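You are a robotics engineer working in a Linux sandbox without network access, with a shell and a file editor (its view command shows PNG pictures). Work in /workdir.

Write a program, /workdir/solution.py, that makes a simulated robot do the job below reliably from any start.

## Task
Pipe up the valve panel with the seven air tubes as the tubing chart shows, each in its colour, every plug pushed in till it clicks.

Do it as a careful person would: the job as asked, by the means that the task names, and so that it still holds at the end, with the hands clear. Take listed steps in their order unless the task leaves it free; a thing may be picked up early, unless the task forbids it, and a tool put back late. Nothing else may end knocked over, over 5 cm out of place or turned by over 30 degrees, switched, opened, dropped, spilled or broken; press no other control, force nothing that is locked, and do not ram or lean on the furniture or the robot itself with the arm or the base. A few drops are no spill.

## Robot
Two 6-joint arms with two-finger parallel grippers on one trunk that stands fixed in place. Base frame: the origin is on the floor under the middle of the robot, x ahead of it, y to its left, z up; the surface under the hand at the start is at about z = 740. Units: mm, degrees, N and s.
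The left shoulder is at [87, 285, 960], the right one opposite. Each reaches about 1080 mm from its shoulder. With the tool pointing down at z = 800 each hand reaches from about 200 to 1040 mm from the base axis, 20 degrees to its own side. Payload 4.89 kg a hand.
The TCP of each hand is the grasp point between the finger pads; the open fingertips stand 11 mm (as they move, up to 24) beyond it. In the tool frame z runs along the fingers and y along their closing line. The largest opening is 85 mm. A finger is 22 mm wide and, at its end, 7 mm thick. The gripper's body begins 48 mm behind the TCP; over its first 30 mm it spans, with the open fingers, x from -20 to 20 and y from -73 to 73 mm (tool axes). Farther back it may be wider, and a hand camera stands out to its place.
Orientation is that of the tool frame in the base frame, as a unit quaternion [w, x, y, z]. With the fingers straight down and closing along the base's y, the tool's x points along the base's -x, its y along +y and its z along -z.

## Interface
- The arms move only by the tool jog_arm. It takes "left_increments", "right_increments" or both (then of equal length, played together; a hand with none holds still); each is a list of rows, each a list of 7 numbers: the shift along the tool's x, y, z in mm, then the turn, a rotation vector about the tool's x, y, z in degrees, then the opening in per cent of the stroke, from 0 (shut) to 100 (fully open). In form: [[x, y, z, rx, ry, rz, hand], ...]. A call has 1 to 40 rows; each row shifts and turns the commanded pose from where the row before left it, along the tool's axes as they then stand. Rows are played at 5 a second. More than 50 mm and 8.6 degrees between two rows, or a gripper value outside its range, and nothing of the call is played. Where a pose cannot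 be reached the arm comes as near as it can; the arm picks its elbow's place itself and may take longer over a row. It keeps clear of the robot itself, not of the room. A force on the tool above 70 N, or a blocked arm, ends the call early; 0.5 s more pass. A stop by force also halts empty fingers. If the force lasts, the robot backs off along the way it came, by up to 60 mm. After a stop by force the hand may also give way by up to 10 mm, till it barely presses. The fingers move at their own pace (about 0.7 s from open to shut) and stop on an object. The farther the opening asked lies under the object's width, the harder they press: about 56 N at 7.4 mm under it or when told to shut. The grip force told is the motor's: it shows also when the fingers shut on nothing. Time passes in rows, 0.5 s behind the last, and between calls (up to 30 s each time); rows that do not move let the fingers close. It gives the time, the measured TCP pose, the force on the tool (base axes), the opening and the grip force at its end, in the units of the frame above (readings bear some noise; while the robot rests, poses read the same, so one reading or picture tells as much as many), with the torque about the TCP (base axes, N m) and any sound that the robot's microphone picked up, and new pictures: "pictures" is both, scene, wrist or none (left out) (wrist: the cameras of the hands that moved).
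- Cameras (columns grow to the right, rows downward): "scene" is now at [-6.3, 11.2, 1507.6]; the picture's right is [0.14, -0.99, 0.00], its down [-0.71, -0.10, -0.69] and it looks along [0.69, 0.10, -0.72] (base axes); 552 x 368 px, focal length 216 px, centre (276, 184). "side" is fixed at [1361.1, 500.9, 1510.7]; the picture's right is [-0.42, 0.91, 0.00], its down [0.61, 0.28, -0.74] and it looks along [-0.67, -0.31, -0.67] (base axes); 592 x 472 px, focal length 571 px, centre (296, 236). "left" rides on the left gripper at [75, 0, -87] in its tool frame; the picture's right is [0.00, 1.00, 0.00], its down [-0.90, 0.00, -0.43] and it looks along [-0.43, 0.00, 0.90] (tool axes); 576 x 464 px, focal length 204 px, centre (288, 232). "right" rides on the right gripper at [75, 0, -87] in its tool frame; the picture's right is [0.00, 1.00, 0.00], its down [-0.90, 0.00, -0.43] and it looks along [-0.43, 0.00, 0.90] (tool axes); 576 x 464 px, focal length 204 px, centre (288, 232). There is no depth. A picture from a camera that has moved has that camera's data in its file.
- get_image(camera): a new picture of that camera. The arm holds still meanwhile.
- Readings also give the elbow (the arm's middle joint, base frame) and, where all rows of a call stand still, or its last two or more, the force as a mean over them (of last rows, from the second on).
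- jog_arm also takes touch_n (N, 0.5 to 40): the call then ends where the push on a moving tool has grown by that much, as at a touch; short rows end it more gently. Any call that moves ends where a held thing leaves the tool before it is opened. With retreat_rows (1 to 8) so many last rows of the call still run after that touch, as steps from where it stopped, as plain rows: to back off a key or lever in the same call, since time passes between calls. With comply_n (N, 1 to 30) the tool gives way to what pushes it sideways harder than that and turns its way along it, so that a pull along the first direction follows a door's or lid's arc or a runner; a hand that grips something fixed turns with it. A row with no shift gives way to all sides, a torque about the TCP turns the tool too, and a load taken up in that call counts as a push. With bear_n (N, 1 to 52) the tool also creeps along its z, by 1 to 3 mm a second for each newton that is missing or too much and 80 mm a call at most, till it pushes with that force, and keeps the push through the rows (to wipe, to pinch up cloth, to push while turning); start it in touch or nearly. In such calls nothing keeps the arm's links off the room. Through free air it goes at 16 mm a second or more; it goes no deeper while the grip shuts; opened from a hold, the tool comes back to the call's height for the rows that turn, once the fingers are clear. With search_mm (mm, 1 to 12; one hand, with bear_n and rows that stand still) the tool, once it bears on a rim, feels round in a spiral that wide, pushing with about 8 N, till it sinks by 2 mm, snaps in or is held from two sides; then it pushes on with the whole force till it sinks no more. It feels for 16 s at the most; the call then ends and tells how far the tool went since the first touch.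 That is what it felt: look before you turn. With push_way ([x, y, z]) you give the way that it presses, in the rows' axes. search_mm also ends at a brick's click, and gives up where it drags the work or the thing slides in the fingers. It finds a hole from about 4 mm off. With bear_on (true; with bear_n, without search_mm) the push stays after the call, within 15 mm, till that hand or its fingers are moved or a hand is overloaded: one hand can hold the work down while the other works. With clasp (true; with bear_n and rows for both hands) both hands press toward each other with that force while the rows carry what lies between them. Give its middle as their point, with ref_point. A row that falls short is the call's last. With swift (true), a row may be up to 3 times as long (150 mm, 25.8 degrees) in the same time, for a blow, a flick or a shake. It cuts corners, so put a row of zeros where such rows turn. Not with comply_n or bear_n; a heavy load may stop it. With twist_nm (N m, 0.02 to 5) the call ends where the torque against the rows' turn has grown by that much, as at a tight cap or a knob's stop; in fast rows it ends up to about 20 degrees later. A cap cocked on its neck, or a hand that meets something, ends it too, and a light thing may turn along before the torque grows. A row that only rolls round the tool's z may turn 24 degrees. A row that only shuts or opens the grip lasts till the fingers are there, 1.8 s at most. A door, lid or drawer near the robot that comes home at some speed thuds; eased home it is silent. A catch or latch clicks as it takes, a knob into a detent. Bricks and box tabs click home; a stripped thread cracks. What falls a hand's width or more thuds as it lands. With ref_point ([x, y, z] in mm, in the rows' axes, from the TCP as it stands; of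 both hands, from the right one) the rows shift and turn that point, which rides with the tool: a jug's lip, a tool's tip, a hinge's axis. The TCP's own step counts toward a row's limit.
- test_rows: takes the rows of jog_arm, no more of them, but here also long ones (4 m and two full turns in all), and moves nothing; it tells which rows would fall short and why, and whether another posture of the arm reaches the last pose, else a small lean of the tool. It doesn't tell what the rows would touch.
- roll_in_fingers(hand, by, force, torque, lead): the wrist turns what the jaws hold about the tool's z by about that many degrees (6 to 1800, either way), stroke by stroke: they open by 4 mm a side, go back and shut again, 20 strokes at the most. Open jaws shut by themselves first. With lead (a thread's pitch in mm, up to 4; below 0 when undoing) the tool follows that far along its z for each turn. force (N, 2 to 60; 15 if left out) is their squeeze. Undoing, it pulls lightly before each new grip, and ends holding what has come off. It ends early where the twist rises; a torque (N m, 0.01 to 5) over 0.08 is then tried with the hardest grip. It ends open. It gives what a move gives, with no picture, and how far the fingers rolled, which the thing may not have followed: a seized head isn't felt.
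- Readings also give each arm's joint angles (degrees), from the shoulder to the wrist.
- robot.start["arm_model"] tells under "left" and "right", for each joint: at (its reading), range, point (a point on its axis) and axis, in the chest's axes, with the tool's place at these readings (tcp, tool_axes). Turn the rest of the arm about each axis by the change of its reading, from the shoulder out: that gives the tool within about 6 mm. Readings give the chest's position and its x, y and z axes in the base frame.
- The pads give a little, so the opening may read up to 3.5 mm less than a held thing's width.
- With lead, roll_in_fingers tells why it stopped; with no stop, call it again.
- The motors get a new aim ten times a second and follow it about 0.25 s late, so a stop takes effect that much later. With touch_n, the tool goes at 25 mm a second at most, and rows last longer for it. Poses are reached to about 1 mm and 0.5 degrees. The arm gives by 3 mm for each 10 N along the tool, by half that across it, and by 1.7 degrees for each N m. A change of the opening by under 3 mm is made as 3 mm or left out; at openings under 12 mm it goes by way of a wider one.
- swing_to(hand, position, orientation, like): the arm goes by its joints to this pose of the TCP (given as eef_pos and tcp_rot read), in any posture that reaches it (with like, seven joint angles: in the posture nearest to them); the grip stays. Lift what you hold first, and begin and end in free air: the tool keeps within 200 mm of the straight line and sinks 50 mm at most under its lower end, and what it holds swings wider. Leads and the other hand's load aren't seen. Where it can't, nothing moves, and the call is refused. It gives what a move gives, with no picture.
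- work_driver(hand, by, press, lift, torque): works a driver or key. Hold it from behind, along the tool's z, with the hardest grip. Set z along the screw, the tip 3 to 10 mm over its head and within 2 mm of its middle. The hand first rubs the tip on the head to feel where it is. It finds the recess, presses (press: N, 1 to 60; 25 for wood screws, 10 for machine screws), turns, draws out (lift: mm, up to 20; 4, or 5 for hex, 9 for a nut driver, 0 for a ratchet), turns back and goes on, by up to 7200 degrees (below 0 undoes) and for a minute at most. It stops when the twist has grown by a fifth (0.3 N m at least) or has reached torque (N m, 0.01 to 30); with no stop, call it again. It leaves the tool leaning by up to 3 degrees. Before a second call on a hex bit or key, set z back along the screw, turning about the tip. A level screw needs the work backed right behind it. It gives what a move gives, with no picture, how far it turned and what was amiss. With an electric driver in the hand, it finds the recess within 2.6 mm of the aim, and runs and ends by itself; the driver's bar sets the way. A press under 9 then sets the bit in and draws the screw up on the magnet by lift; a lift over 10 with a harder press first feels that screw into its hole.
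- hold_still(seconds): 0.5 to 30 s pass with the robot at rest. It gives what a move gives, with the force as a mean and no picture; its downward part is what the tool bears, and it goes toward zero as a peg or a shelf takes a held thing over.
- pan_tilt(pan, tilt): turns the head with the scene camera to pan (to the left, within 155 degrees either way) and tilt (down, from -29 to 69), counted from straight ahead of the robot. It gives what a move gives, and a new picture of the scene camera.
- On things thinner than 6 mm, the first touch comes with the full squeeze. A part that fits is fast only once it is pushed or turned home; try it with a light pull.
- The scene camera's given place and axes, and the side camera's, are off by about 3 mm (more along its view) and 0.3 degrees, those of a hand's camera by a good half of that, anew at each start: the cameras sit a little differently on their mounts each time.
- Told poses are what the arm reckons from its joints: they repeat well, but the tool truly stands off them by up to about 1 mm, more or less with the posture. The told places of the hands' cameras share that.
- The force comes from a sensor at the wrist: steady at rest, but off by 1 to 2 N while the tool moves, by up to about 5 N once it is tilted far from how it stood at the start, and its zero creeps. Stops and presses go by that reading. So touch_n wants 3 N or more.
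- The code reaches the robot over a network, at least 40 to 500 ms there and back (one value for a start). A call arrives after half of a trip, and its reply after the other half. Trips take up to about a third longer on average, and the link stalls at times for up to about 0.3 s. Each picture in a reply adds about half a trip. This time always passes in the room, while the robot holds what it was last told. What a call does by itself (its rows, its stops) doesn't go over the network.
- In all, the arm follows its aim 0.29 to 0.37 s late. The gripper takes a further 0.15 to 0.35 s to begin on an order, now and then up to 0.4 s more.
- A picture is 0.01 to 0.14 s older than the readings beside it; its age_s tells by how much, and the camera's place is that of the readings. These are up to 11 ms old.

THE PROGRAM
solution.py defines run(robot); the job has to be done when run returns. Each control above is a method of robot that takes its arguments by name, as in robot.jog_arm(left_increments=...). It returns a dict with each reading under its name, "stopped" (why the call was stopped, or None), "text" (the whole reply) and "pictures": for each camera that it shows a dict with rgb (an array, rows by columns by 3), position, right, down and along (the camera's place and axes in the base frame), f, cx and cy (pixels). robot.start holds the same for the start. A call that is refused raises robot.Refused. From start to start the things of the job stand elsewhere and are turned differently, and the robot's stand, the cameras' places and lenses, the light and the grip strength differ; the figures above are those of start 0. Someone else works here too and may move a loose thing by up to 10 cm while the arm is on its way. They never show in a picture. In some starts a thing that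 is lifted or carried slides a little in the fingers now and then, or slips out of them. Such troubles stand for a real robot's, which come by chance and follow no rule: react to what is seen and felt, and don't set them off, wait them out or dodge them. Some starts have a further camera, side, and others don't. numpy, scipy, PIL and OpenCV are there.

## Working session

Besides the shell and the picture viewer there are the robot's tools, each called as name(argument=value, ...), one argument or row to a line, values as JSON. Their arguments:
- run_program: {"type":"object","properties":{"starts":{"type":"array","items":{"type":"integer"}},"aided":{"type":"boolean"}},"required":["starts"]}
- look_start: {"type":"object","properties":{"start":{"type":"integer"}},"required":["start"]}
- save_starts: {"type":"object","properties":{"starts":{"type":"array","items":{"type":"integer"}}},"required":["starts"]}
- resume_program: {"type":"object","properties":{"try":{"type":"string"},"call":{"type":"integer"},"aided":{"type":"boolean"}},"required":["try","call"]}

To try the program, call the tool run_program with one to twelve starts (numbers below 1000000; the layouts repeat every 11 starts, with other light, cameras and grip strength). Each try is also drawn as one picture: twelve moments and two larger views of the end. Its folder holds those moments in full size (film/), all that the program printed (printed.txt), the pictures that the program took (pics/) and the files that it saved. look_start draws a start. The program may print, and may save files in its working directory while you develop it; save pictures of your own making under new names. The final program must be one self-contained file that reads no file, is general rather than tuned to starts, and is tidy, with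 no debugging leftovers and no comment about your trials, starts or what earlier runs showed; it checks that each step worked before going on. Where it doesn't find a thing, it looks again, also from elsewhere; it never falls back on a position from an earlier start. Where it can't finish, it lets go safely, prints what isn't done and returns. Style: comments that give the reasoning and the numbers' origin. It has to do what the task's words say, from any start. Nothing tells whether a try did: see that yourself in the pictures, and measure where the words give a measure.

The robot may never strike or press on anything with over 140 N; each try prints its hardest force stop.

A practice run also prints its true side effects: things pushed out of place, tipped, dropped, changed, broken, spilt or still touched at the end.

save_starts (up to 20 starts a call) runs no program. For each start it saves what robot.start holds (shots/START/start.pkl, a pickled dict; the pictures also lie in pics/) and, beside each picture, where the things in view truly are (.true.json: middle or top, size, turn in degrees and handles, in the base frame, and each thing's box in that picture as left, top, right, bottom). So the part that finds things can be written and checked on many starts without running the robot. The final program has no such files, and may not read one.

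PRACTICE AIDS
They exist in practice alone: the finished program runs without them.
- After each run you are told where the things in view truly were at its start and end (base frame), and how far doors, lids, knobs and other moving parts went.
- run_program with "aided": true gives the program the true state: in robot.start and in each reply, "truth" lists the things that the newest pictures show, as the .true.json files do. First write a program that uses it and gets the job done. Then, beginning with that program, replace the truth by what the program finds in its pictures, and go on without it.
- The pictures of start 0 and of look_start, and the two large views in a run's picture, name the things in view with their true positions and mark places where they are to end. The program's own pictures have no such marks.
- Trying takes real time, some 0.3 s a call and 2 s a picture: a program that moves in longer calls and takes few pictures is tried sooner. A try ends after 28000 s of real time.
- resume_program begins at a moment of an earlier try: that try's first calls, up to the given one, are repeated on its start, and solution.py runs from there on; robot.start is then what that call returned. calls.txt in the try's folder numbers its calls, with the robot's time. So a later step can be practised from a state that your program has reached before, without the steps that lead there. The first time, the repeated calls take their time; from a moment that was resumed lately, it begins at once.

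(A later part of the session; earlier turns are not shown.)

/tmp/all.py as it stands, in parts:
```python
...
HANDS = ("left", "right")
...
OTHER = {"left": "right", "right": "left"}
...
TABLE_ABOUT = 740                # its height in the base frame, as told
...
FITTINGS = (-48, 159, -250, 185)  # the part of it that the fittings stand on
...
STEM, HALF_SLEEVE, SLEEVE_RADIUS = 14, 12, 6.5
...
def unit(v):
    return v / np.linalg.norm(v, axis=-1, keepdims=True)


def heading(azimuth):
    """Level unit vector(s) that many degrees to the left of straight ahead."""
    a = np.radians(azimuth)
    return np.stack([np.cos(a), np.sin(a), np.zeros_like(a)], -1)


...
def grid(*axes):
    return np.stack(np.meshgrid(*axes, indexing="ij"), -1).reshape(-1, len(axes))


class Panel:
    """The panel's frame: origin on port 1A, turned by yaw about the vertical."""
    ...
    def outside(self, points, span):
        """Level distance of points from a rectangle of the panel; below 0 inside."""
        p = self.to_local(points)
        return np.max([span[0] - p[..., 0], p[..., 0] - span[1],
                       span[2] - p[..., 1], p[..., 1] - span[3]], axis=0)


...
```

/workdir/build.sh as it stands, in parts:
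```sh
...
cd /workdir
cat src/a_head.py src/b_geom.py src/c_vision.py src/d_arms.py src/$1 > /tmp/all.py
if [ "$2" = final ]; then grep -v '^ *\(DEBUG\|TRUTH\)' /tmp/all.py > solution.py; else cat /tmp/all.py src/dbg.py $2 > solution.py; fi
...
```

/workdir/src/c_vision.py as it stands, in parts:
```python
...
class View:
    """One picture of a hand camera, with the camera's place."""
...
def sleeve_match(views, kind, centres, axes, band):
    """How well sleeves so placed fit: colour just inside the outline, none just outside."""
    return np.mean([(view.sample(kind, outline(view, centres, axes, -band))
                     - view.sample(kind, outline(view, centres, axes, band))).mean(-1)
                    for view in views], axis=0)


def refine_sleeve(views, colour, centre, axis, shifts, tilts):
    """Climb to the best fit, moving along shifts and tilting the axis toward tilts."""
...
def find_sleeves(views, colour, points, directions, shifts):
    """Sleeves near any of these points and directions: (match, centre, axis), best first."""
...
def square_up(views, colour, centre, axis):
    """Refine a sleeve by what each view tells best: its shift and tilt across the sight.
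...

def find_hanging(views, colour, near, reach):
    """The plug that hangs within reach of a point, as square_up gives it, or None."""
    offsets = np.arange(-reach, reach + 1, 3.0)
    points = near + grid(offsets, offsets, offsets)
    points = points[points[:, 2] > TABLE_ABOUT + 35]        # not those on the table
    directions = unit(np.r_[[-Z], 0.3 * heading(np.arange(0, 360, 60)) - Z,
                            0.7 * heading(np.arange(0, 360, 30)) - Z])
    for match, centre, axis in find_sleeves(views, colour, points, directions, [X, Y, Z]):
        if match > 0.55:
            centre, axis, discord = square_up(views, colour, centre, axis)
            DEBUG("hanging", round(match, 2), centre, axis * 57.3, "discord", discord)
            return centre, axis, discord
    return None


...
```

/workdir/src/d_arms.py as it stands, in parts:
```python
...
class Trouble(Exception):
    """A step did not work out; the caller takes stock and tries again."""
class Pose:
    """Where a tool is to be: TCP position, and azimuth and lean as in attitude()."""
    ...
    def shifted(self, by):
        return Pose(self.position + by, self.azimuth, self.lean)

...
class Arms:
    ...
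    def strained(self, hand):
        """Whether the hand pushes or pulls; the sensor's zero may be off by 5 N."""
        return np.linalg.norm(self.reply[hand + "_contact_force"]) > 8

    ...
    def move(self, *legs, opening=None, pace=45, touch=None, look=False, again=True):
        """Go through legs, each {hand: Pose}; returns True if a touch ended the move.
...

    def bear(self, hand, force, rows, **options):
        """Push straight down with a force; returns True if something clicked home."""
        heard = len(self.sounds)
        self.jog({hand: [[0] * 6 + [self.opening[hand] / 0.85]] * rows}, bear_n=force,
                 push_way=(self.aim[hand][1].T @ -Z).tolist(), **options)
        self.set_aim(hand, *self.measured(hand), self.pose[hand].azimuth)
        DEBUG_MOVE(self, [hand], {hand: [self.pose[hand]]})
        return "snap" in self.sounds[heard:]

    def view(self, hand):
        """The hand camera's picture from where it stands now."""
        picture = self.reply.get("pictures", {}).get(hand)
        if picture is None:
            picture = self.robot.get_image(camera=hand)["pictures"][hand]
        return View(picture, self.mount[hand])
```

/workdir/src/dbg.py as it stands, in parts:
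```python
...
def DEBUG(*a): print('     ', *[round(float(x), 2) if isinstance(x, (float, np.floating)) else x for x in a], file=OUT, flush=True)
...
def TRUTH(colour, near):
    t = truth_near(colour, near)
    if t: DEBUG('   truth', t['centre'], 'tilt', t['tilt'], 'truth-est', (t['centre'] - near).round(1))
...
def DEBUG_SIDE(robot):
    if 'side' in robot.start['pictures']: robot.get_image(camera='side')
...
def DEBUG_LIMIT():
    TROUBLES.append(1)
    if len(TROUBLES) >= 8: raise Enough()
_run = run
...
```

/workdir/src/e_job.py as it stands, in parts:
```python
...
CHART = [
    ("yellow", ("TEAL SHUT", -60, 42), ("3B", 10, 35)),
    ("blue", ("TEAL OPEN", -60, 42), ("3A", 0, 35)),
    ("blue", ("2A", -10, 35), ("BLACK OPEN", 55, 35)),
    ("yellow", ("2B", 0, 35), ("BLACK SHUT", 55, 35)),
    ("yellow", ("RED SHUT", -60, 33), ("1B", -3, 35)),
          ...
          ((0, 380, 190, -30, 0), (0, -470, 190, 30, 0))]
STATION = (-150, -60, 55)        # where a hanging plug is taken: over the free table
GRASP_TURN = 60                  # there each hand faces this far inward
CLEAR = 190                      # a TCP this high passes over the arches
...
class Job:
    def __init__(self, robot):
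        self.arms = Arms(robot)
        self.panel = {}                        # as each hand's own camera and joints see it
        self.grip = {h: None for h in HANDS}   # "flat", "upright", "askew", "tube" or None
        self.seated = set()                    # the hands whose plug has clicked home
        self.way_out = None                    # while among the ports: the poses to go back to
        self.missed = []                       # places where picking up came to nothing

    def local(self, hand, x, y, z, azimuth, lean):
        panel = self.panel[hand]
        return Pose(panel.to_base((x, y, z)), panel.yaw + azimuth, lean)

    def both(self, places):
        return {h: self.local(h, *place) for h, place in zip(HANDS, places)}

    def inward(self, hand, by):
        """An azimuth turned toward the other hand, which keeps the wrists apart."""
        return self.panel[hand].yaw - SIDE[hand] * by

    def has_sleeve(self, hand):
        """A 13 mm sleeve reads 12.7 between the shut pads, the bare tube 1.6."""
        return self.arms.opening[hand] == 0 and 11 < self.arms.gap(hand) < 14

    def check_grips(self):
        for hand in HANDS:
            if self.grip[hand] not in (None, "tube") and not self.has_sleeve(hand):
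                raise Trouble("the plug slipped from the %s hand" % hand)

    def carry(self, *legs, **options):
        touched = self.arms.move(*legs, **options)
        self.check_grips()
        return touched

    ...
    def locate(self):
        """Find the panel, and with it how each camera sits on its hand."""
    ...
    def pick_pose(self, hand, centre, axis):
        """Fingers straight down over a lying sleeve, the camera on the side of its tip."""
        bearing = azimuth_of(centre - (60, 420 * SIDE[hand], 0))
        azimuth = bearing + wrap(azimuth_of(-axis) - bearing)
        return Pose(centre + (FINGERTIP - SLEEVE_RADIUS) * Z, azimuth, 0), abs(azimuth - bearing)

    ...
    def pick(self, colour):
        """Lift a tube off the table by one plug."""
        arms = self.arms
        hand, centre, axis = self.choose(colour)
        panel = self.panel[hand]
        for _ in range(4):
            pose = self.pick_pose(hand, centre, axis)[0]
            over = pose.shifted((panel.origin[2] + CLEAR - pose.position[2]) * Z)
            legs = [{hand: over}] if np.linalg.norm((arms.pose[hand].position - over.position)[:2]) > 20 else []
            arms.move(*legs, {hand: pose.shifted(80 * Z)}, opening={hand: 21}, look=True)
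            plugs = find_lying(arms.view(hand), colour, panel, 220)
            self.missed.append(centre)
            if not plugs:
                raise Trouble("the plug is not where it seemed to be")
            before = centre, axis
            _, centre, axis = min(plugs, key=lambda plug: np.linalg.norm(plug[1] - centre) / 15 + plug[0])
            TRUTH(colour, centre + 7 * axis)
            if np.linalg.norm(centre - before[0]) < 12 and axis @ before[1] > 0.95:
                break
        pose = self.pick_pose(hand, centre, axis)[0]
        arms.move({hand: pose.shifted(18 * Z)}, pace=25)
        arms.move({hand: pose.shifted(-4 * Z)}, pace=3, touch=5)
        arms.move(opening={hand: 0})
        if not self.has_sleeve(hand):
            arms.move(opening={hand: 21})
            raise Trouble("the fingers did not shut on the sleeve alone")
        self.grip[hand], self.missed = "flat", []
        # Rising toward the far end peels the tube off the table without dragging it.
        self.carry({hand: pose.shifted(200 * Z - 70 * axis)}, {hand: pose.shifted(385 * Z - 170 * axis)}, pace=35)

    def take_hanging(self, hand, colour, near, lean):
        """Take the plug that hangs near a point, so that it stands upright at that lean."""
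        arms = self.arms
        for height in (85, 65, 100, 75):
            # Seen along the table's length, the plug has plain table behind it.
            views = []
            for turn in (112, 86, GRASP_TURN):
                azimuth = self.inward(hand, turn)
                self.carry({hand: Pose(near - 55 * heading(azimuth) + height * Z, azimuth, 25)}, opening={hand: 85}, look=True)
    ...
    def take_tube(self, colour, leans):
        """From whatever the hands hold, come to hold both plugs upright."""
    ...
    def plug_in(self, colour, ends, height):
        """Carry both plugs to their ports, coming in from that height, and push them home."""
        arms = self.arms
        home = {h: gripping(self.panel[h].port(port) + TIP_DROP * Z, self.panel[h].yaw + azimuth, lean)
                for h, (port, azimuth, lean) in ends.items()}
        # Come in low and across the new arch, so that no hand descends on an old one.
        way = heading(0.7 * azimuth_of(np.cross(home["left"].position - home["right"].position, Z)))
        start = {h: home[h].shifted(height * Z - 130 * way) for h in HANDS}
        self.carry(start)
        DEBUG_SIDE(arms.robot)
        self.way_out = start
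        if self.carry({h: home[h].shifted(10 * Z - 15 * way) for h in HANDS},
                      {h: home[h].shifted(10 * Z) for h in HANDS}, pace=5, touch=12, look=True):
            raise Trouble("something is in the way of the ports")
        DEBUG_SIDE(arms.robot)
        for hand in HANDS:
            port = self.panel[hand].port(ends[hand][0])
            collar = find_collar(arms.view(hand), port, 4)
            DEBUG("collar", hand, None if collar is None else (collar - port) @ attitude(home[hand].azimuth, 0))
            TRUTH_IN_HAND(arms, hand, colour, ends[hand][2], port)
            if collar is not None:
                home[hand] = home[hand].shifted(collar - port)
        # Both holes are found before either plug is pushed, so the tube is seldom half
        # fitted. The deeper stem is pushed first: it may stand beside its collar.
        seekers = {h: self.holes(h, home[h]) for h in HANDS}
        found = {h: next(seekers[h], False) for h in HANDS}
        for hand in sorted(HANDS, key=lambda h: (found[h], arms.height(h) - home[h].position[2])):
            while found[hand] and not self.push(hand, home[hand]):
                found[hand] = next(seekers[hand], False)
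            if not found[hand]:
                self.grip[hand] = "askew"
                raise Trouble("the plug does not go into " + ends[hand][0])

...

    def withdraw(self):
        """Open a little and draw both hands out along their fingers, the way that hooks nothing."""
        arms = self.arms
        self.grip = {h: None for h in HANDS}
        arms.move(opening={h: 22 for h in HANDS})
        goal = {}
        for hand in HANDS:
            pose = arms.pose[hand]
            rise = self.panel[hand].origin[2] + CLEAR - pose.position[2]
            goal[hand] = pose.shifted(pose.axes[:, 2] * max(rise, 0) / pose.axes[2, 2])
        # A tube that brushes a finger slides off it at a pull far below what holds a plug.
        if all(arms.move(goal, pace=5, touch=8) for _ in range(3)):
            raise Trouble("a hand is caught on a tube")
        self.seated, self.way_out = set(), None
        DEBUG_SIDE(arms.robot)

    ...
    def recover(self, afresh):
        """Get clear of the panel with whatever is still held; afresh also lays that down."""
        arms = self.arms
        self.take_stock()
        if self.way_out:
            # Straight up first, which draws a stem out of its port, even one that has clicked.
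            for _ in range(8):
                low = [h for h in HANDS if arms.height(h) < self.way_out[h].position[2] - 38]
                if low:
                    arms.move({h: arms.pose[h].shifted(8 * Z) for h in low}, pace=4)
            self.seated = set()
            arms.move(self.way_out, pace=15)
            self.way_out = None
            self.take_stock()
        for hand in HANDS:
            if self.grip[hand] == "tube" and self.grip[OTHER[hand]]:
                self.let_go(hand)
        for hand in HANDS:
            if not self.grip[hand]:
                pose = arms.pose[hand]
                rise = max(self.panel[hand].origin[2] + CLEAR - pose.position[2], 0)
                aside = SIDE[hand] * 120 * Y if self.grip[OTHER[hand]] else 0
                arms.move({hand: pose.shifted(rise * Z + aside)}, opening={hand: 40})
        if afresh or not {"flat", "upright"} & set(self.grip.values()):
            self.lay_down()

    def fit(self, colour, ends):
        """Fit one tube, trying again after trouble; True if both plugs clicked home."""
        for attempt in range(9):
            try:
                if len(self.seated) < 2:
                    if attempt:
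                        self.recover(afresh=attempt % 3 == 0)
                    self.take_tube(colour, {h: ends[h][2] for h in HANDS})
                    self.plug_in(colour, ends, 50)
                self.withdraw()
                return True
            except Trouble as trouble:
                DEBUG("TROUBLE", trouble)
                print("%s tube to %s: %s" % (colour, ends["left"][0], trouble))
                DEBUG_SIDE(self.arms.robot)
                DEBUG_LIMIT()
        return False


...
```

```bash
cd /workdir; cp -r src src_v2; python - <<'EOF'
import re
def sub(f,a,b):
    s=open('src/'+f).read(); assert s.count(a)==1,(f,a,s.count(a)); open('src/'+f,'w').write(s.replace(a,b))
# ---- vision
sub('c_vision.py','''def find_hanging(views, colour, near, reach):
    """The plug that hangs within reach of a point, as square_up gives it, or None."""
    offsets = np.arange(-reach, reach + 1, 3.0)
    points = near + grid(offsets, offsets, offsets)
    points = points[points[:, 2] > TABLE_ABOUT + 35]        # not those on the table
    directions = unit(np.r_[[-Z], 0.3 * heading(np.arange(0, 360, 60)) - Z,
                            0.7 * heading(np.arange(0, 360, 30)) - Z])
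    for match, centre, axis in find_sleeves(views, colour, points, directions, [X, Y, Z]):
        if match > 0.55:
            centre, axis, discord = square_up(views, colour, centre, axis)
            DEBUG("hanging", round(match, 2), centre, axis * 57.3, "discord", discord)
            return centre, axis, discord
    return None
''','''def find_hanging(views, colour, panel, near):
    """The plug that hangs still near a point, as (centre, axis toward the tip), or None.

    The last view is a second picture from the place of the one before it.
    """
    *views, later = views
    offsets = np.arange(-105, 106, 3.0)
    points = near + grid(offsets, offsets, offsets)
    # Neither a plug on the table nor one in the panel is meant.
    points = points[(points[:, 2] > TABLE_ABOUT + 35) & (panel.outside(points, FITTINGS) > 10)]
    directions = unit(np.r_[[-Z], 0.3 * heading(np.arange(0, 360, 60)) - Z,
                            0.7 * heading(np.arange(0, 360, 30)) - Z])
    for match, centre, axis in find_sleeves(views, colour, points, directions, [X, Y, Z])[:3]:
        if match < 0.5:
            break
        centre, axis, discord = square_up(views, colour, centre, axis)
        across = unit(np.cross(axis, centre - later.position))
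        matches, places, _ = zip(*[refine_sleeve([view], colour, centre, axis, across, []) for view in (views[-1], later)])
        least = min(sleeve_match([view], colour, centre[None], axis[None], 2.5)[0] for view in views + [later])
        DEBUG("hanging", round(match, 2), centre, axis * 57.3, "discord", discord, "least", least, "drift", np.linalg.norm(places[0] - places[1]))
        # A plug that swings, or has its like behind it, does not fit all views alike.
        if discord < 3 and least > 0.55 * match and np.linalg.norm(places[0] - places[1]) < 1.2:
            return centre, axis
    return None
''')
sub('c_vision.py','''        matches, places, _ = zip(*[refine_sleeve([view], colour, centre, axis, across, []) for view in (views[-1], later)])
''','''        places = [refine_sleeve([view], colour, centre, axis, across, [])[1] for view in (views[-1], later)]
''')
# ---- arms
sub('d_arms.py','''    def view(self, hand):
        """The hand camera's picture from where it stands now."""
        picture = self.reply.get("pictures", {}).get(hand)
        if picture is None:
''','''    def wait(self, seconds):
        self.reply = self.robot.hold_still(seconds=seconds)
        self.sounds += str(self.reply.get("heard") or "")

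    def view(self, hand, fresh=False):
        """The hand camera's picture from where it stands now."""
        picture = self.reply.get("pictures", {}).get(hand)
        if fresh or picture is None:
''')
# ---- job
sub('e_job.py','''STATION = ''','''PARKED = {"left": (-120, 380, 190, -30, 0), "right": (-120, -480, 190, 30, 0)}
STATION = ''')
sub('e_job.py','''        panel = self.panel[hand]
        for _ in range(4):
            pose = self.pick_pose(hand, centre, axis)[0]
            over = pose.shifted((panel.origin[2] + CLEAR - pose.position[2]) * Z)
            legs = [{hand: over}] if np.linalg.norm((arms.pose[hand].position - over.position)[:2]) > 20 else []
            arms.move(*legs, {hand: pose.shifted(80 * Z)}, opening={hand: 21}, look=True)
''','''        panel, other = self.panel[hand], OTHER[hand]
        arms.move({other: self.local(other, *PARKED[other])})
        for _ in range(4):
            pose = self.pick_pose(hand, centre, axis)[0]
            over = pose.shifted((panel.origin[2] + CLEAR - pose.position[2]) * Z)
            legs = [{hand: over}] if np.linalg.norm((arms.pose[hand].position - over.position)[:2]) > 20 else []
            arms.move(*legs, {hand: pose.shifted(80 * Z)}, opening={hand: 21}, look=True)
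''')
s=open('src/e_job.py').read()
a=s.index('    def take_hanging'); b=s.index('        TRUTH(colour, centre + 7 * axis)\n        ahead')
s=s[:a]+'''    def sight_hanging(self, hand, colour, near):
        """Look at the plug that hangs near a point till its place is sure; returns (centre, axis)."""
        arms = self.arms
        # Another height shifts aside what lies behind the plug, or hides it.
        for height in (85, 65, 100, 75, 125, 85):
            # Seen along the table's length, the plug has plain table behind it.
            views = []
            for turn in (112, 86, GRASP_TURN):
                azimuth = self.inward(hand, turn)
                self.carry({hand: Pose(near - 55 * heading(azimuth) + height * Z, azimuth, 25)}, opening={hand: 85}, look=True)
                views.append(arms.view(hand))
            plug = find_hanging(views + [arms.view(hand, fresh=True)], colour, self.panel[hand], near)
            if plug is None:
                arms.wait(8)        # a swing dies down in about half a minute
            elif np.linalg.norm(plug[0] - near) < 35:
                return plug
            else:
                near = plug[0]
        raise Trouble("no hanging plug is to be seen")

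    def take_hanging(self, hand, colour, near, lean):
        """Take the plug that hangs near a point, so that it stands upright at that lean."""
        arms = self.arms
        centre, axis = self.sight_hanging(hand, colour, near)
        azimuth = self.inward(hand, GRASP_TURN)
'''+s[b:]
a=s.index('    def bear(self, hand, force, rows'); b=s.index('    def withdraw')
s=s[:a]+'''    def bear(self, hand, force, rows, **options):
        """Bear down on a plug, and note it if it clicks home."""
        if self.arms.bear(hand, force, rows, **options):
            self.seated.add(hand)

    def holes(self, hand, home):
        """Feel round the port; yields each time that the stem may stand in its mouth."""
        arms = self.arms
        # The search finds a hole from 4 mm off. The jaws centre a plug sideways,
        # so a larger error can only lie along the fingers' plane.
        for ahead in (0, 6, -6):
            now = arms.pose[hand]
            self.carry({hand: now.shifted((home.position[2] + 7 - now.position[2]) * Z)},
                       {hand: home.shifted(ahead * heading(home.azimuth) + 7 * Z)}, pace=10)
            self.bear(hand, 11, 2, search_mm=6)
            self.check_grips()
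            depth = home.position[2] - arms.height(hand)
            DEBUG("probe", hand, ahead, "depth", depth, "sunk", -arms.reply.get("the %s tool went since the first touch" % hand, (0, 0, 0))[2])
            # This light push takes a stem 4 to 10 mm in; beside the collar it drops 13 or more.
            if hand in self.seated or depth < 12:
                yield True

    def press(self, hand, home):
        """Push ever harder till the plug clicks, then ease off; returns the depth reached."""
        arms = self.arms
        # Side loads jam the stem, so the hand gives way to them. The force is
        # raised in steps, as from 40 N on the sleeve creeps through the fingers.
        for force in (34, 43, 52):
            self.bear(hand, force, 9, comply_n=2)
            depth = home.position[2] - arms.height(hand)
            DEBUG("push", hand, force, "depth", depth, "snap" * (hand in self.seated))
            # A stem that has not even reached the seal, 4 mm in, stands on the rim.
            if hand in self.seated or depth < 2.5 or arms.reply["stopped"] or not self.has_sleeve(hand):
                break
        # The springy arm is now commanded up to 30 mm deeper than it stands, and would
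        # dive onto the panel if the fingers opened. A slight push takes that back.
        for _ in range(4):
            if arms.strained(hand):
                self.bear(hand, 2, 10, comply_n=2)
        self.check_grips()
        return depth

    def push(self, hand, home):
        """Push a plug home from the mouth of its hole; True if it clicked."""
        arms = self.arms
        for _ in range(3):
            depth = self.press(hand, home)
            pose = arms.pose[hand]
            if hand not in self.seated:
                # A stem that is well in holds against a light pull, and can be gripped anew.
                self.carry({hand: pose.shifted(8 * Z)}, pace=4)
                if arms.height(hand) > pose.position[2] + 4:
                    return False
                arms.move({hand: pose})
            elif depth < STEM + 6:
                # Deeper than this, the fingertips may rest on the collar and take the push.
                return True
            arms.move(opening={hand: 21})
            arms.move({hand: pose.shifted((depth - STEM + (0 if hand in self.seated else 4)) * Z)})
            self.carry(opening={hand: 0})
        return hand in self.seated

'''+s[b:]
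open('src/e_job.py','w').write(s)
sub('e_job.py','''        # Both holes are found before either plug is pushed, so the tube is seldom half
        # fitted. The deeper stem is pushed first: it may stand beside its collar.
''','''        # Both holes are found before either plug is pushed, so the tube is seldom half
        # fitted. The one whose depth is farthest from the usual 6 mm is pushed first.
''')
sub('e_job.py','''(found[h], arms.height(h) - home[h].position[2])):''','''(found[h], -abs(home[h].position[2] - arms.height(h) - 6))):''')
sub('e_job.py','''        self.way_out = start
''','''        self.way_out = {h: home[h].position[2] + 12 for h in HANDS}, start
''')
sub('e_job.py','''        self.way_out = None                    # while among the ports: the poses to go back to
''','''        self.way_out = None                    # among the ports: heights to rise to, poses to go back to
''')
sub('e_job.py','''            # Straight up first, which draws a stem out of its port, even one that has clicked.
            for _ in range(8):
                low = [h for h in HANDS if arms.height(h) < self.way_out[h].position[2] - 38]
                if low:
                    arms.move({h: arms.pose[h].shifted(8 * Z) for h in low}, pace=4)
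            self.seated = set()
            arms.move(self.way_out, pace=15)
''','''            # Straight up first, which draws a stem out of its port, even one that has clicked.
            heights, poses = self.way_out
            for _ in range(8):
                low = [h for h in HANDS if arms.height(h) < heights[h]]
                if low:
                    arms.move({h: arms.pose[h].shifted(8 * Z) for h in low}, pace=4)
            self.seated = set()
            arms.move(poses, pace=15)
''')
s=open('src/e_job.py').read()
a=s.index('    def fit(self')
s=s[:a]+'''    def give_up(self):
        """Put down what is held and clear the hands, as far as that can be done."""
        for step in (lambda: self.recover(afresh=True), self.withdraw):
            try:
                step()
            except Trouble as trouble:
                print("While letting go: %s." % trouble)
        self.seated, self.way_out = set(), None

    def fit(self, colour, ends):
        """Fit one tube, trying again after trouble; True if both plugs clicked home."""
        for attempt in range(10):
            try:
                if len(self.seated) < 2:
                    if attempt:
                        self.recover(afresh=attempt % 4 == 0)
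                    self.take_tube(colour, {h: ends[h][2] for h in HANDS})
                    self.plug_in(colour, ends, (50, 75, 35)[attempt % 3])
                self.withdraw()
                return True
            except Trouble as trouble:
                DEBUG("TROUBLE", trouble)
                print("Trouble with the tube for %s: %s." % (ends["left"][0], trouble))
                DEBUG_SIDE(self.arms.robot)
                DEBUG_LIMIT()
        self.give_up()
        return False


def run(robot):
    job = Job(robot)
    try:
        job.locate()
    except Trouble as trouble:
        print("Not done: no tube is fitted, as %s." % trouble)
        return
    undone = []
    for colour, *ends in CHART:
        DEBUG("=====", colour, ends)
        if not job.fit(colour, dict(zip(HANDS, ends))):
            undone.append("the %s tube from %s to %s" % (colour, ends[0][0], ends[1][0]))
    print("Not done: %s." % ", ".join(undone) if undone else "All seven tubes are in; every plug has clicked.")
'''
open('src/e_job.py','w').write(s)
EOF
sed -i 's/>= 8: raise Enough/>= 10: raise Enough/' src/dbg.py
./build.sh e_job.py; cat > t22.py <<'EOF'
from t14 import *
import time
LAST=[]
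tp.DEBUG=lambda *a: LAST.append(a)
for c in pickle.load(open('v/hang.pkl','rb')):
    for i in range(0,len(c['ks'])-2,3):
        T=next((t for t in c['T'][i:i+3][::-1] if t),None)
        vs=[View(p,c['mount']) for p in c['pics'][i:i+3]]; LAST.clear(); t=time.time()
        f=find_hanging(vs+vs[-1:],c['col'],Panel(*c['panel']),c['near'])
        s='%s %d %s %s %.1fs '%(c['d'][-2:],c['ks'][i],c['h'][0],c['col'][:3],time.time()-t)
        if f and T: s+=' d %s'%((T['centre']-f[0]-7*f[1]).round(1))
        if not f or len(LAST)>1 or (T and np.abs(T['centre']-f[0]-7*f[1]).max()>3): print(s,[(a[1],round(a[5],1),round(a[7],2)) for a in LAST])
        else: print('.',end='')
print(s)
EOF
python t22.py
```

```text
1029 solution.py
.............................................t5 12 l yel 0.3s  d [-11.3  28.   22.3] [(np.float64(0.75), np.float64(0.6), np.float64(0.71))]
t5 16 l yel 0.2s  [(np.float64(0.5), np.float64(9.4), np.float64(0.3))]
t5 20 l yel 0.0s  []
t5 24 l yel 0.1s  d [ 2.2 -3.1 -4.4] [(np.float64(0.8), np.float64(0.7), np.float64(0.74))]
..............t6 12 l yel 0.1s  d [ 0.7 35.4 18.7] [(np.float64(0.56), np.float64(0.9), np.float64(0.46))]
t6 16 l yel 0.2s  []
t6 20 l yel 0.2s  [(np.float64(0.67), np.float64(18.8), np.float64(0.33)), (np.float64(0.64), np.float64(17.4), np.float64(0.47))]
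........................t9 191 r yel 0.2s  d [ 0.7  1.  -1.2]
```

run_program(
  starts=[11,12,13,14,15,16,17,18,19,20,21],
  aided=true,
)

```text
start 11: the program ran to its end; ended at 1002 s after 336 calls; force stops 0; side effects: none; picture: runs/024_start11/film.png
truly, at the start (base frame, mm): black air tube middle [722.0, 300.0, 743.0]; black tube plug middle [713.0, 467.0, 746.0], turned 160.0 degrees; black tube plug middle [724.0, 133.0, 746.0], turned -57.0 degrees; blue air tube middle [711.0, 389.0, 746.0]; blue tube plug middle [785.0, 539.0, 746.0], turned 154.0 degrees; blue tube plug middle [654.0, 233.0, 746.0], turned -16.0 degrees; yellow air tube middle [703.0, -27.0, 743.0]; yellow tube plug middle [676.0, 138.0, 747.0], turned -175.0 degrees; yellow tube plug middle [731.0, -192.0, 746.0], turned 10.0 degrees; blue air tube middle [681.0, 399.0, 744.0]; blue tube plug middle [647.0, 563.0, 746.0], turned 3.0 degrees; blue tube plug middle [726.0, 239.0, 750.0], turned -57.0 degrees; yellow air tube middle [692.0, -207.0, 743.0]; yellow tube plug middle [720.0, -42.0, 746.0], turned -101.0 degrees; yellow tube plug middle [665.0, -372.0, 746.0], turned -162.0 degrees; blue air tube middle [707.0, 235.0, 747.0]
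truly, at the end (base frame, mm): black air tube middle [822.0, 212.0, 881.0]; black tube plug middle [812.0, 258.0, 798.0], turned -106.0 degrees; black tube plug middle [788.0, 182.0, 794.0], turned -118.0 degrees; blue air tube middle [856.0, 41.0, 874.0]; blue tube plug middle [788.0, 10.0, 802.0], turned 23.0 degrees; blue tube plug middle [858.0, 97.0, 800.0], turned 136.0 degrees; yellow air tube middle [846.0, 154.0, 884.0]; yellow tube plug middle [858.0, 208.0, 800.0], turned -82.0 degrees; yellow tube plug middle [788.0, 113.0, 802.0], turned -119.0 degrees; blue air tube middle [849.0, 187.0, 881.0]; blue tube plug middle [858.0, 242.0, 800.0], turned -85.0 degrees; blue tube plug middle [788.0, 147.0, 802.0], turned -118.0 degrees; yellow air tube middle [845.0, -16.0, 880.0]; yellow tube plug middle [788.0, 45.0, 802.0], turned -61.0 degrees; yellow tube plug middle [858.0, -82.0, 800.0], turned -105.0 degrees; blue air tube middle [851.0, 21.0, 877.0]
Trouble with the tube for TEAL OPEN: the plug slipped from the left hand.
Trouble with the tube for 2A: a hand fell 125 mm short of its aim.
All seven tubes are in; every plug has clicked.

start 12: the program ran to its end; ended at 827 s after 300 calls; force stops 0; side effects: none; picture: runs/024_start12/film.png
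truly, at the start (base frame, mm): black air tube middle [673.0, 137.0, 743.0]; black tube plug middle [673.0, 304.0, 746.0], turned -93.0 degrees; black tube plug middle [673.0, -30.0, 746.0], turned -24.0 degrees; blue air tube middle [640.0, 191.0, 743.0]; blue tube plug middle [648.0, 358.0, 746.0], turned -156.0 degrees; blue tube plug middle [632.0, 24.0, 746.0], turned -16.0 degrees; yellow air tube middle [674.0, -300.0, 743.0]; yellow tube plug middle [631.0, -139.0, 746.0], turned 5.0 degrees; yellow tube plug middle [723.0, -460.0, 746.0], turned -155.0 degrees; blue air tube middle [587.0, 164.0, 743.0]; blue tube plug middle [590.0, 331.0, 746.0], turned -154.0 degrees; blue tube plug middle [584.0, -3.0, 746.0], turned -15.0 degrees; yellow air tube middle [595.0, -214.0, 743.0]; yellow tube plug middle [626.0, -50.0, 746.0], turned -24.0 degrees; yellow tube plug middle [564.0, -378.0, 746.0], turned -179.0 degrees; blue air tube middle [553.0, 196.0, 743.0]
truly, at the end (base frame, mm): black air tube middle [773.0, 63.0, 881.0]; black tube plug middle [762.0, 109.0, 798.0], turned -108.0 degrees; black tube plug middle [738.0, 32.0, 794.0], turned -115.0 degrees; blue air tube middle [800.0, 35.0, 880.0]; blue tube plug middle [808.0, 91.0, 800.0], turned -81.0 degrees; blue tube plug middle [738.0, -3.0, 802.0], turned -121.0 degrees; yellow air tube middle [795.0, -15.0, 876.0]; yellow tube plug middle [738.0, -37.0, 802.0], turned 20.0 degrees; yellow tube plug middle [808.0, 58.0, 800.0], turned 59.0 degrees; blue air tube middle [777.0, -135.0, 887.0]; blue tube plug middle [738.0, -71.0, 802.0], turned -33.0 degrees; blue tube plug middle [808.0, -198.0, 800.0], turned -62.0 degrees; yellow air tube middle [784.0, -169.0, 885.0]; yellow tube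 plug middle [738.0, -105.0, 802.0], turned -62.0 degrees; yellow tube plug middle [808.0, -232.0, 800.0], turned -101.0 degrees; blue air tube middle [796.0, -102.0, 884.0]
All seven tubes are in; every plug has clicked.

start 13: the program ran to its end; ended at 874 s after 326 calls; force stops 0; side effects: none; picture: runs/024_start13/film.png
truly, at the start (base frame, mm): black air tube middle [670.0, 137.0, 743.0]; black tube plug middle [668.0, 304.0, 746.0], turned -150.0 degrees; black tube plug middle [671.0, -30.0, 746.0], turned -149.0 degrees; blue air tube middle [617.0, 90.0, 743.0]; blue tube plug middle [612.0, 257.0, 746.0], turned -151.0 degrees; blue tube plug middle [624.0, -77.0, 746.0], turned -12.0 degrees; yellow air tube middle [675.0, -347.0, 743.0]; yellow tube plug middle [666.0, -181.0, 746.0], turned -5.0 degrees; yellow tube plug middle [683.0, -514.0, 746.0], turned -151.0 degrees; blue air tube middle [659.0, 200.0, 743.0]; blue tube plug middle [657.0, 367.0, 746.0], turned -165.0 degrees; blue tube plug middle [656.0, 33.0, 746.0], turned -7.0 degrees; yellow air tube middle [628.0, -245.0, 743.0]; yellow tube plug middle [584.0, -84.0, 746.0], turned 4.0 degrees; yellow tube plug middle [666.0, -407.0, 746.0], turned -127.0 degrees; blue air tube middle [559.0, 168.0, 743.0]
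truly, at the end (base frame, mm): black air tube middle [774.0, 13.0, 880.0]; black tube plug middle [762.0, 59.0, 798.0], turned -107.0 degrees; black tube plug middle [738.0, -18.0, 794.0], turned -121.0 degrees; blue air tube middle [793.0, -173.0, 876.0]; blue tube plug middle [808.0, -103.0, 800.0], turned -121.0 degrees; blue tube plug middle [738.0, -189.0, 802.0], turned -162.0 degrees; yellow air tube middle [800.0, -213.0, 878.0]; yellow tube plug middle [738.0, -155.0, 802.0], turned -61.0 degrees; yellow tube plug middle [808.0, -282.0, 800.0], turned -102.0 degrees; blue air tube middle [801.0, -14.0, 879.0]; blue tube plug middle [808.0, 42.0, 800.0], turned -82.0 degrees; blue tube plug middle [738.0, -53.0, 802.0], turned -123.0 degrees; yellow air tube middle [793.0, -64.0, 879.0]; yellow tube plug middle [808.0, 8.0, 800.0], turned -120.0 degrees; yellow tube plug middle [738.0, -87.0, 802.0], turned -158.0 degrees; blue air tube middle [798.0, -180.0, 878.0]
Trouble with the tube for RED OPEN: the plug is not where it seemed to be.
Trouble with the tube for RED OPEN: the plug is not where it seemed to be.
All seven tubes are in; every plug has clicked.

start 14: the program ran to its end; ended at 834 s after 307 calls; force stops 0; side effects: none; picture: runs/024_start14/film.png
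truly, at the start (base frame, mm): black air tube middle [719.0, 320.0, 743.0]; black tube plug middle [740.0, 485.0, 746.0], turned -100.0 degrees; black tube plug middle [699.0, 154.0, 746.0], turned -31.0 degrees; blue air tube middle [678.0, 369.0, 743.0]; blue tube plug middle [689.0, 536.0, 746.0], turned -157.0 degrees; blue tube plug middle [667.0, 202.0, 746.0], turned -18.0 degrees; yellow air tube middle [706.0, -190.0, 743.0]; yellow tube plug middle [678.0, -25.0, 746.0], turned -3.0 degrees; yellow tube plug middle [734.0, -354.0, 746.0], turned -159.0 degrees; blue air tube middle [618.0, 262.0, 743.0]; blue tube plug middle [622.0, 429.0, 746.0], turned 171.0 degrees; blue tube plug middle [607.0, 96.0, 746.0], turned 166.0 degrees; yellow air tube middle [649.0, -21.0, 743.0]; yellow tube plug middle [661.0, 145.0, 746.0], turned -116.0 degrees; yellow tube plug middle [635.0, -188.0, 746.0], turned -172.0 degrees; blue air tube middle [601.0, 321.0, 743.0]
truly, at the end (base frame, mm): black air tube middle [823.0, 213.0, 881.0]; black tube plug middle [788.0, 182.0, 794.0], turned 64.0 degrees; black tube plug middle [812.0, 259.0, 798.0], turned 72.0 degrees; blue air tube middle [847.0, 187.0, 882.0]; blue tube plug middle [788.0, 147.0, 802.0], turned 61.0 degrees; blue tube plug middle [858.0, 242.0, 800.0], turned 98.0 degrees; yellow air tube middle [830.0, -21.0, 886.0]; yellow tube plug middle [788.0, 45.0, 802.0], turned -61.0 degrees; yellow tube plug middle [858.0, -82.0, 800.0], turned -101.0 degrees; blue air tube middle [822.0, 12.0, 887.0]; blue tube plug middle [788.0, 79.0, 802.0], turned -32.0 degrees; blue tube plug middle [858.0, -48.0, 800.0], turned -61.0 degrees; yellow air tube middle [850.0, 3.0, 879.0]; yellow tube plug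 middle [858.0, 63.0, 800.0], turned -122.0 degrees; yellow tube plug middle [788.0, -23.0, 802.0], turned -149.0 degrees; blue air tube middle [847.0, 48.0, 883.0]
All seven tubes are in; every plug has clicked.

start 15: the program ran to its end; ended at 768 s after 304 calls; force stops 0; side effects: none; picture: runs/024_start15/film.png
truly, at the start (base frame, mm): black air tube middle [629.0, 116.0, 743.0]; black tube plug middle [639.0, 283.0, 746.0], turned -96.0 degrees; black tube plug middle [620.0, -50.0, 746.0], turned -27.0 degrees; blue air tube middle [676.0, 168.0, 743.0]; blue tube plug middle [687.0, 335.0, 746.0], turned -157.0 degrees; blue tube plug middle [665.0, 2.0, 746.0], turned -17.0 degrees; yellow air tube middle [661.0, -279.0, 743.0]; yellow tube plug middle [672.0, -113.0, 746.0], turned -8.0 degrees; yellow tube plug middle [655.0, -446.0, 746.0], turned -179.0 degrees; blue air tube middle [590.0, 189.0, 743.0]; blue tube plug middle [584.0, 356.0, 746.0], turned -151.0 degrees; blue tube plug middle [597.0, 22.0, 746.0], turned -11.0 degrees; yellow air tube middle [646.0, -219.0, 743.0]; yellow tube plug middle [649.0, -53.0, 746.0], turned -8.0 degrees; yellow tube plug middle [625.0, -385.0, 746.0], turned -82.0 degrees; blue air tube middle [545.0, 132.0, 743.0]
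truly, at the end (base frame, mm): black air tube middle [772.0, 62.0, 881.0]; black tube plug middle [762.0, 109.0, 798.0], turned -107.0 degrees; black tube plug middle [738.0, 32.0, 794.0], turned -120.0 degrees; blue air tube middle [800.0, 36.0, 880.0]; blue tube plug middle [808.0, 92.0, 800.0], turned -81.0 degrees; blue tube plug middle [738.0, -3.0, 802.0], turned -122.0 degrees; yellow air tube middle [794.0, -14.0, 878.0]; yellow tube plug middle [808.0, 58.0, 800.0], turned -122.0 degrees; yellow tube plug middle [738.0, -37.0, 802.0], turned -162.0 degrees; blue air tube middle [781.0, -133.0, 886.0]; blue tube plug middle [738.0, -71.0, 802.0], turned -30.0 degrees; blue tube plug middle [808.0, -198.0, 800.0], turned -66.0 degrees; yellow air tube middle [789.0, -167.0, 883.0]; yellow tube plug middle [738.0, -105.0, 802.0], turned -60.0 degrees; yellow tube plug middle [808.0, -232.0, 800.0], turned -102.0 degrees; blue air tube middle [798.0, -106.0, 882.0]
All seven tubes are in; every plug has clicked.

start 16: the program ran to its end; ended at 848 s after 309 calls; force stops 0; side effects: none; picture: runs/024_start16/film.png
truly, at the start (base frame, mm): black air tube middle [753.0, 18.0, 745.0]; black tube plug middle [757.0, 185.0, 746.0], turned 2.0 degrees; black tube plug middle [738.0, -148.0, 746.0], turned 177.0 degrees; blue air tube middle [766.0, 157.0, 744.0]; blue tube plug middle [759.0, 323.0, 746.0], turned 0.0 degrees; blue tube plug middle [765.0, -10.0, 746.0], turned 177.0 degrees; yellow air tube middle [693.0, -336.0, 745.0]; yellow tube plug middle [723.0, -177.0, 746.0], turned -26.0 degrees; yellow tube plug middle [735.0, -491.0, 746.0], turned -145.0 degrees; blue air tube middle [748.0, 80.0, 743.0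]; blue tube plug middle [792.0, 241.0, 746.0], turned -43.0 degrees; blue tube plug middle [705.0, -81.0, 746.0], turned -47.0 degrees; yellow air tube middle [761.0, -375.0, 744.0]; yellow tube plug middle [734.0, -211.0, 746.0], turned -160.0 degrees; yellow tube plug middle [785.0, -540.0, 746.0], turned 6.0 degrees; blue air tube middle [690.0, 185.0, 743.0]
truly, at the end (base frame, mm): black air tube middle [878.0, 12.0, 878.0]; black tube plug middle [862.0, 59.0, 798.0], turned 1.0 degrees; black tube plug middle [838.0, -18.0, 794.0], turned 134.0 degrees; blue air tube middle [899.0, -14.0, 881.0]; blue tube plug middle [908.0, 42.0, 800.0], turned -85.0 degrees; blue tube plug middle [838.0, -53.0, 802.0], turned -118.0 degrees; yellow air tube middle [916.0, -205.0, 847.0]; yellow tube plug middle [908.0, -137.0, 800.0], turned -59.0 degrees; yellow tube plug middle [838.0, -223.0, 802.0], turned 148.0 degrees; blue air tube middle [889.0, -173.0, 882.0]; blue tube plug middle [838.0, -121.0, 802.0], turned -33.0 degrees; blue tube plug middle [908.0, -248.0, 800.0], turned -65.0 degrees; yellow air tube middle [896.0, -213.0, 879.0]; yellow tube plug middle [908.0, -282.0, 800.0], turned 76.0 degrees; yellow tube plug middle [838.0, -155.0, 802.0], turned 117.0 degrees; blue air tube middle [901.0, -154.0, 880.0]
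All seven tubes are in; every plug has clicked.

start 17: the program ran to its end; ended at 902 s after 325 calls; force stops 0; side effects: none; picture: runs/024_start17/film.png
truly, at the start (base frame, mm): black air tube middle [776.0, 264.0, 743.0]; black tube plug middle [780.0, 431.0, 746.0], turned -94.0 degrees; black tube plug middle [773.0, 97.0, 746.0], turned -25.0 degrees; blue air tube middle [733.0, 297.0, 743.0]; blue tube plug middle [738.0, 464.0, 746.0], turned -155.0 degrees; blue tube plug middle [728.0, 130.0, 746.0], turned -15.0 degrees; yellow air tube middle [755.0, -222.0, 743.0]; yellow tube plug middle [728.0, -57.0, 746.0], turned 6.0 degrees; yellow tube plug middle [781.0, -387.0, 746.0], turned -174.0 degrees; blue air tube middle [688.0, 327.0, 743.0]; blue tube plug middle [698.0, 494.0, 746.0], turned -157.0 degrees; blue tube plug middle [678.0, 161.0, 746.0], turned -17.0 degrees; yellow air tube middle [761.0, -162.0, 744.0]; yellow tube plug middle [759.0, 5.0, 746.0], turned 1.0 degrees; yellow tube plug middle [733.0, -324.0, 746.0], turned 162.0 degrees; blue air tube middle [644.0, 261.0, 743.0]
truly, at the end (base frame, mm): black air tube middle [871.0, 159.0, 881.0]; black tube plug middle [862.0, 209.0, 798.0], turned -107.0 degrees; black tube plug middle [838.0, 132.0, 794.0], turned -118.0 degrees; blue air tube middle [899.0, 136.0, 881.0]; blue tube plug middle [838.0, 96.0, 802.0], turned 61.0 degrees; blue tube plug middle [908.0, 192.0, 800.0], turned 93.0 degrees; yellow air tube middle [894.0, 86.0, 877.0]; yellow tube plug middle [838.0, 62.0, 802.0], turned 22.0 degrees; yellow tube plug middle [908.0, 158.0, 800.0], turned 56.0 degrees; blue air tube middle [886.0, -24.0, 884.0]; blue tube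 plug middle [838.0, 29.0, 802.0], turned -34.0 degrees; blue tube plug middle [908.0, -98.0, 800.0], turned -62.0 degrees; yellow air tube middle [916.0, -53.0, 849.0]; yellow tube plug middle [908.0, 13.0, 800.0], turned -78.0 degrees; yellow tube plug middle [838.0, -73.0, 802.0], turned 169.0 degrees; blue air tube middle [900.0, -6.0, 881.0]
Trouble with the tube for AIR OUT: the plug slipped from the left hand.
All seven tubes are in; every plug has clicked.

start 18: the program ran to its end; ended at 863 s after 332 calls; force stops 1, the hardest at 70 N; side effects: none; picture: runs/024_start18/film.png
truly, at the start (base frame, mm): black air tube middle [703.0, 164.0, 744.0]; black tube plug middle [664.0, 325.0, 747.0], turned -68.0 degrees; black tube plug middle [721.0, -2.0, 746.0], turned 2.0 degrees; blue air tube middle [685.0, 245.0, 743.0]; blue tube plug middle [699.0, 411.0, 746.0], turned -8.0 degrees; blue tube plug middle [674.0, 78.0, 746.0], turned -27.0 degrees; yellow air tube middle [675.0, -238.0, 743.0]; yellow tube plug middle [685.0, -72.0, 746.0], turned -22.0 degrees; yellow tube plug middle [664.0, -405.0, 746.0], turned -167.0 degrees; blue air tube middle [637.0, 234.0, 743.0]; blue tube plug middle [637.0, 401.0, 746.0], turned -153.0 degrees; blue tube plug middle [638.0, 67.0, 746.0], turned -14.0 degrees; yellow air tube middle [633.0, -224.0, 743.0]; yellow tube plug middle [634.0, -57.0, 746.0], turned -19.0 degrees; yellow tube plug middle [632.0, -391.0, 746.0], turned -164.0 degrees; blue air tube middle [594.0, 210.0, 743.0]
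truly, at the end (base frame, mm): black air tube middle [824.0, 109.0, 879.0]; black tube plug middle [812.0, 159.0, 798.0], turned -105.0 degrees; black tube plug middle [788.0, 81.0, 794.0], turned -119.0 degrees; blue air tube middle [847.0, 86.0, 882.0]; blue tube plug middle [788.0, 46.0, 802.0], turned 65.0 degrees; blue tube plug middle [858.0, 141.0, 800.0], turned 95.0 degrees; yellow air tube middle [833.0, -120.0, 886.0]; yellow tube plug middle [788.0, -55.0, 802.0], turned -66.0 degrees; yellow tube plug middle [858.0, -182.0, 800.0], turned -102.0 degrees; blue air tube middle [825.0, -87.0, 887.0]; blue tube plug middle [788.0, -21.0, 802.0], turned -32.0 degrees; blue tube plug middle [858.0, -149.0, 800.0], turned -61.0 degrees; yellow air tube middle [855.0, -99.0, 874.0]; yellow tube plug middle [858.0, -37.0, 800.0], turned -123.0 degrees; yellow tube plug middle [788.0, -123.0, 802.0], turned -150.0 degrees; blue air tube middle [847.0, -54.0, 883.0]
Trouble with the tube for AIR OUT: the plug slipped from the left hand.
All seven tubes are in; every plug has clicked.

start 19: the program ran to its end; ended at 868 s after 302 calls; force stops 0; side effects: none; picture: runs/024_start19/film.png
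truly, at the start (base frame, mm): black air tube middle [700.0, 105.0, 743.0]; black tube plug middle [689.0, 271.0, 746.0], turned -107.0 degrees; black tube plug middle [712.0, -62.0, 746.0], turned -33.0 degrees; blue air tube middle [721.0, 196.0, 743.0]; blue tube plug middle [730.0, 363.0, 746.0], turned 152.0 degrees; blue tube plug middle [719.0, 29.0, 746.0], turned 9.0 degrees; yellow air tube middle [671.0, -204.0, 743.0]; yellow tube plug middle [677.0, -37.0, 746.0], turned -21.0 degrees; yellow tube plug middle [664.0, -370.0, 746.0], turned -166.0 degrees; blue air tube middle [658.0, 278.0, 743.0]; blue tube plug middle [683.0, 443.0, 746.0], turned -163.0 degrees; blue tube plug middle [638.0, 112.0, 746.0], turned -23.0 degrees; yellow air tube middle [710.0, -301.0, 743.0]; yellow tube plug middle [689.0, -135.0, 746.0], turned -11.0 degrees; yellow tube plug middle [731.0, -466.0, 746.0], turned -157.0 degrees; blue air tube middle [618.0, 205.0, 743.0]
truly, at the end (base frame, mm): black air tube middle [822.0, 112.0, 881.0]; black tube plug middle [812.0, 159.0, 798.0], turned -107.0 degrees; black tube plug middle [788.0, 82.0, 794.0], turned -119.0 degrees; blue air tube middle [851.0, 84.0, 879.0]; blue tube plug middle [858.0, 141.0, 800.0], turned -84.0 degrees; blue tube plug middle [788.0, 47.0, 802.0], turned -123.0 degrees; yellow air tube middle [831.0, -120.0, 886.0]; yellow tube plug middle [788.0, -55.0, 802.0], turned -61.0 degrees; yellow tube plug middle [858.0, -182.0, 800.0], turned -101.0 degrees; blue air tube middle [823.0, -87.0, 887.0]; blue tube plug middle [788.0, -21.0, 802.0], turned -31.0 degrees; blue tube plug middle [858.0, -148.0, 800.0], turned -57.0 degrees; yellow air tube middle [844.0, 35.0, 876.0]; yellow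 tube plug middle [788.0, 13.0, 802.0], turned 19.0 degrees; yellow tube plug middle [858.0, 107.0, 800.0], turned 58.0 degrees; blue air tube middle [848.0, -54.0, 882.0]
All seven tubes are in; every plug has clicked.

start 20: the program ran to its end; ended at 838 s after 319 calls; force stops 0; side effects: none; picture: runs/024_start20/film.png
truly, at the start (base frame, mm): black air tube middle [752.0, 309.0, 743.0]; black tube plug middle [750.0, 476.0, 746.0], turned -33.0 degrees; black tube plug middle [774.0, 144.0, 746.0], turned -93.0 degrees; blue air tube middle [721.0, 223.0, 747.0]; blue tube plug middle [814.0, 358.0, 746.0], turned 137.0 degrees; blue tube plug middle [680.0, 65.0, 746.0], turned -4.0 degrees; yellow air tube middle [756.0, -201.0, 745.0]; yellow tube plug middle [736.0, -35.0, 746.0], turned -18.0 degrees; yellow tube plug middle [757.0, -366.0, 746.0], turned -170.0 degrees; blue air tube middle [712.0, 219.0, 743.0]; blue tube plug middle [690.0, 384.0, 746.0], turned -60.0 degrees; blue tube plug middle [741.0, 54.0, 746.0], turned -16.0 degrees; yellow air tube middle [732.0, -193.0, 743.0]; yellow tube plug middle [778.0, -34.0, 746.0], turned -12.0 degrees; yellow tube plug middle [696.0, -355.0, 746.0], turned -176.0 degrees; blue air tube middle [658.0, 340.0, 743.0]
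truly, at the end (base frame, mm): black air tube middle [873.0, 163.0, 881.0]; black tube plug middle [862.0, 208.0, 798.0], turned -102.0 degrees; black tube plug middle [838.0, 131.0, 794.0], turned -116.0 degrees; blue air tube middle [893.0, 121.0, 878.0]; blue tube plug middle [908.0, 192.0, 800.0], turned -161.0 degrees; blue tube plug middle [838.0, 97.0, 802.0], turned -123.0 degrees; yellow air tube middle [889.0, 89.0, 882.0]; yellow tube plug middle [908.0, 157.0, 800.0], turned -126.0 degrees; yellow tube plug middle [838.0, 63.0, 802.0], turned -161.0 degrees; blue air tube middle [875.0, -36.0, 887.0]; blue tube plug middle [838.0, 29.0, 802.0], turned -31.0 degrees; blue tube plug middle [908.0, -98.0, 800.0], turned -63.0 degrees; yellow air tube middle [883.0, -70.0, 885.0]; yellow tube plug middle [838.0, -5.0, 802.0], turned -67.0 degrees; yellow tube plug middle [908.0, -132.0, 800.0], turned -105.0 degrees; blue air tube middle [898.0, -3.0, 883.0]
Trouble with the tube for RED OPEN: a hand fell 143 mm short of its aim.
All seven tubes are in; every plug has clicked.

start 21: the program ran to its end; ended at 876 s after 312 calls; force stops 0; side effects: none; picture: runs/024_start21/film.png
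truly, at the start (base frame, mm): black air tube middle [748.0, 372.0, 743.0]; black tube plug middle [746.0, 539.0, 746.0], turned -92.0 degrees; black tube plug middle [750.0, 205.0, 746.0], turned -24.0 degrees; blue air tube middle [775.0, 259.0, 743.0]; blue tube plug middle [786.0, 426.0, 746.0], turned -61.0 degrees; blue tube plug middle [769.0, 93.0, 746.0], turned -12.0 degrees; yellow air tube middle [732.0, -155.0, 743.0]; yellow tube plug middle [745.0, 11.0, 746.0], turned -23.0 degrees; yellow tube plug middle [719.0, -322.0, 746.0], turned -168.0 degrees; blue air tube middle [699.0, 362.0, 743.0]; blue tube plug middle [712.0, 528.0, 746.0], turned -158.0 degrees; blue tube plug middle [687.0, 195.0, 746.0], turned -18.0 degrees; yellow air tube middle [690.0, -117.0, 743.0]; yellow tube plug middle [698.0, 50.0, 746.0], turned -21.0 degrees; yellow tube plug middle [681.0, -284.0, 746.0], turned -167.0 degrees; blue air tube middle [654.0, 340.0, 743.0]
truly, at the end (base frame, mm): black air tube middle [878.0, 211.0, 878.0]; black tube plug middle [838.0, 182.0, 794.0], turned 65.0 degrees; black tube plug middle [862.0, 258.0, 798.0], turned 69.0 degrees; blue air tube middle [902.0, 184.0, 879.0]; blue tube plug middle [908.0, 241.0, 800.0], turned -84.0 degrees; blue tube plug middle [838.0, 146.0, 802.0], turned -121.0 degrees; yellow air tube middle [893.0, 136.0, 878.0]; yellow tube plug middle [908.0, 207.0, 800.0], turned -123.0 degrees; yellow tube plug middle [838.0, 113.0, 802.0], turned -161.0 degrees; blue air tube middle [901.0, 44.0, 881.0]; blue tube plug middle [908.0, 96.0, 800.0], turned -83.0 degrees; blue tube plug middle [838.0, 11.0, 802.0], turned -120.0 degrees; yellow air tube middle [905.0, 1.0, 874.0]; yellow tube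 plug middle [908.0, 63.0, 800.0], turned -121.0 degrees; yellow tube plug middle [838.0, -23.0, 802.0], turned -147.0 degrees; blue air tube middle [875.0, 15.0, 887.0]
All seven tubes are in; every plug has clicked.
```

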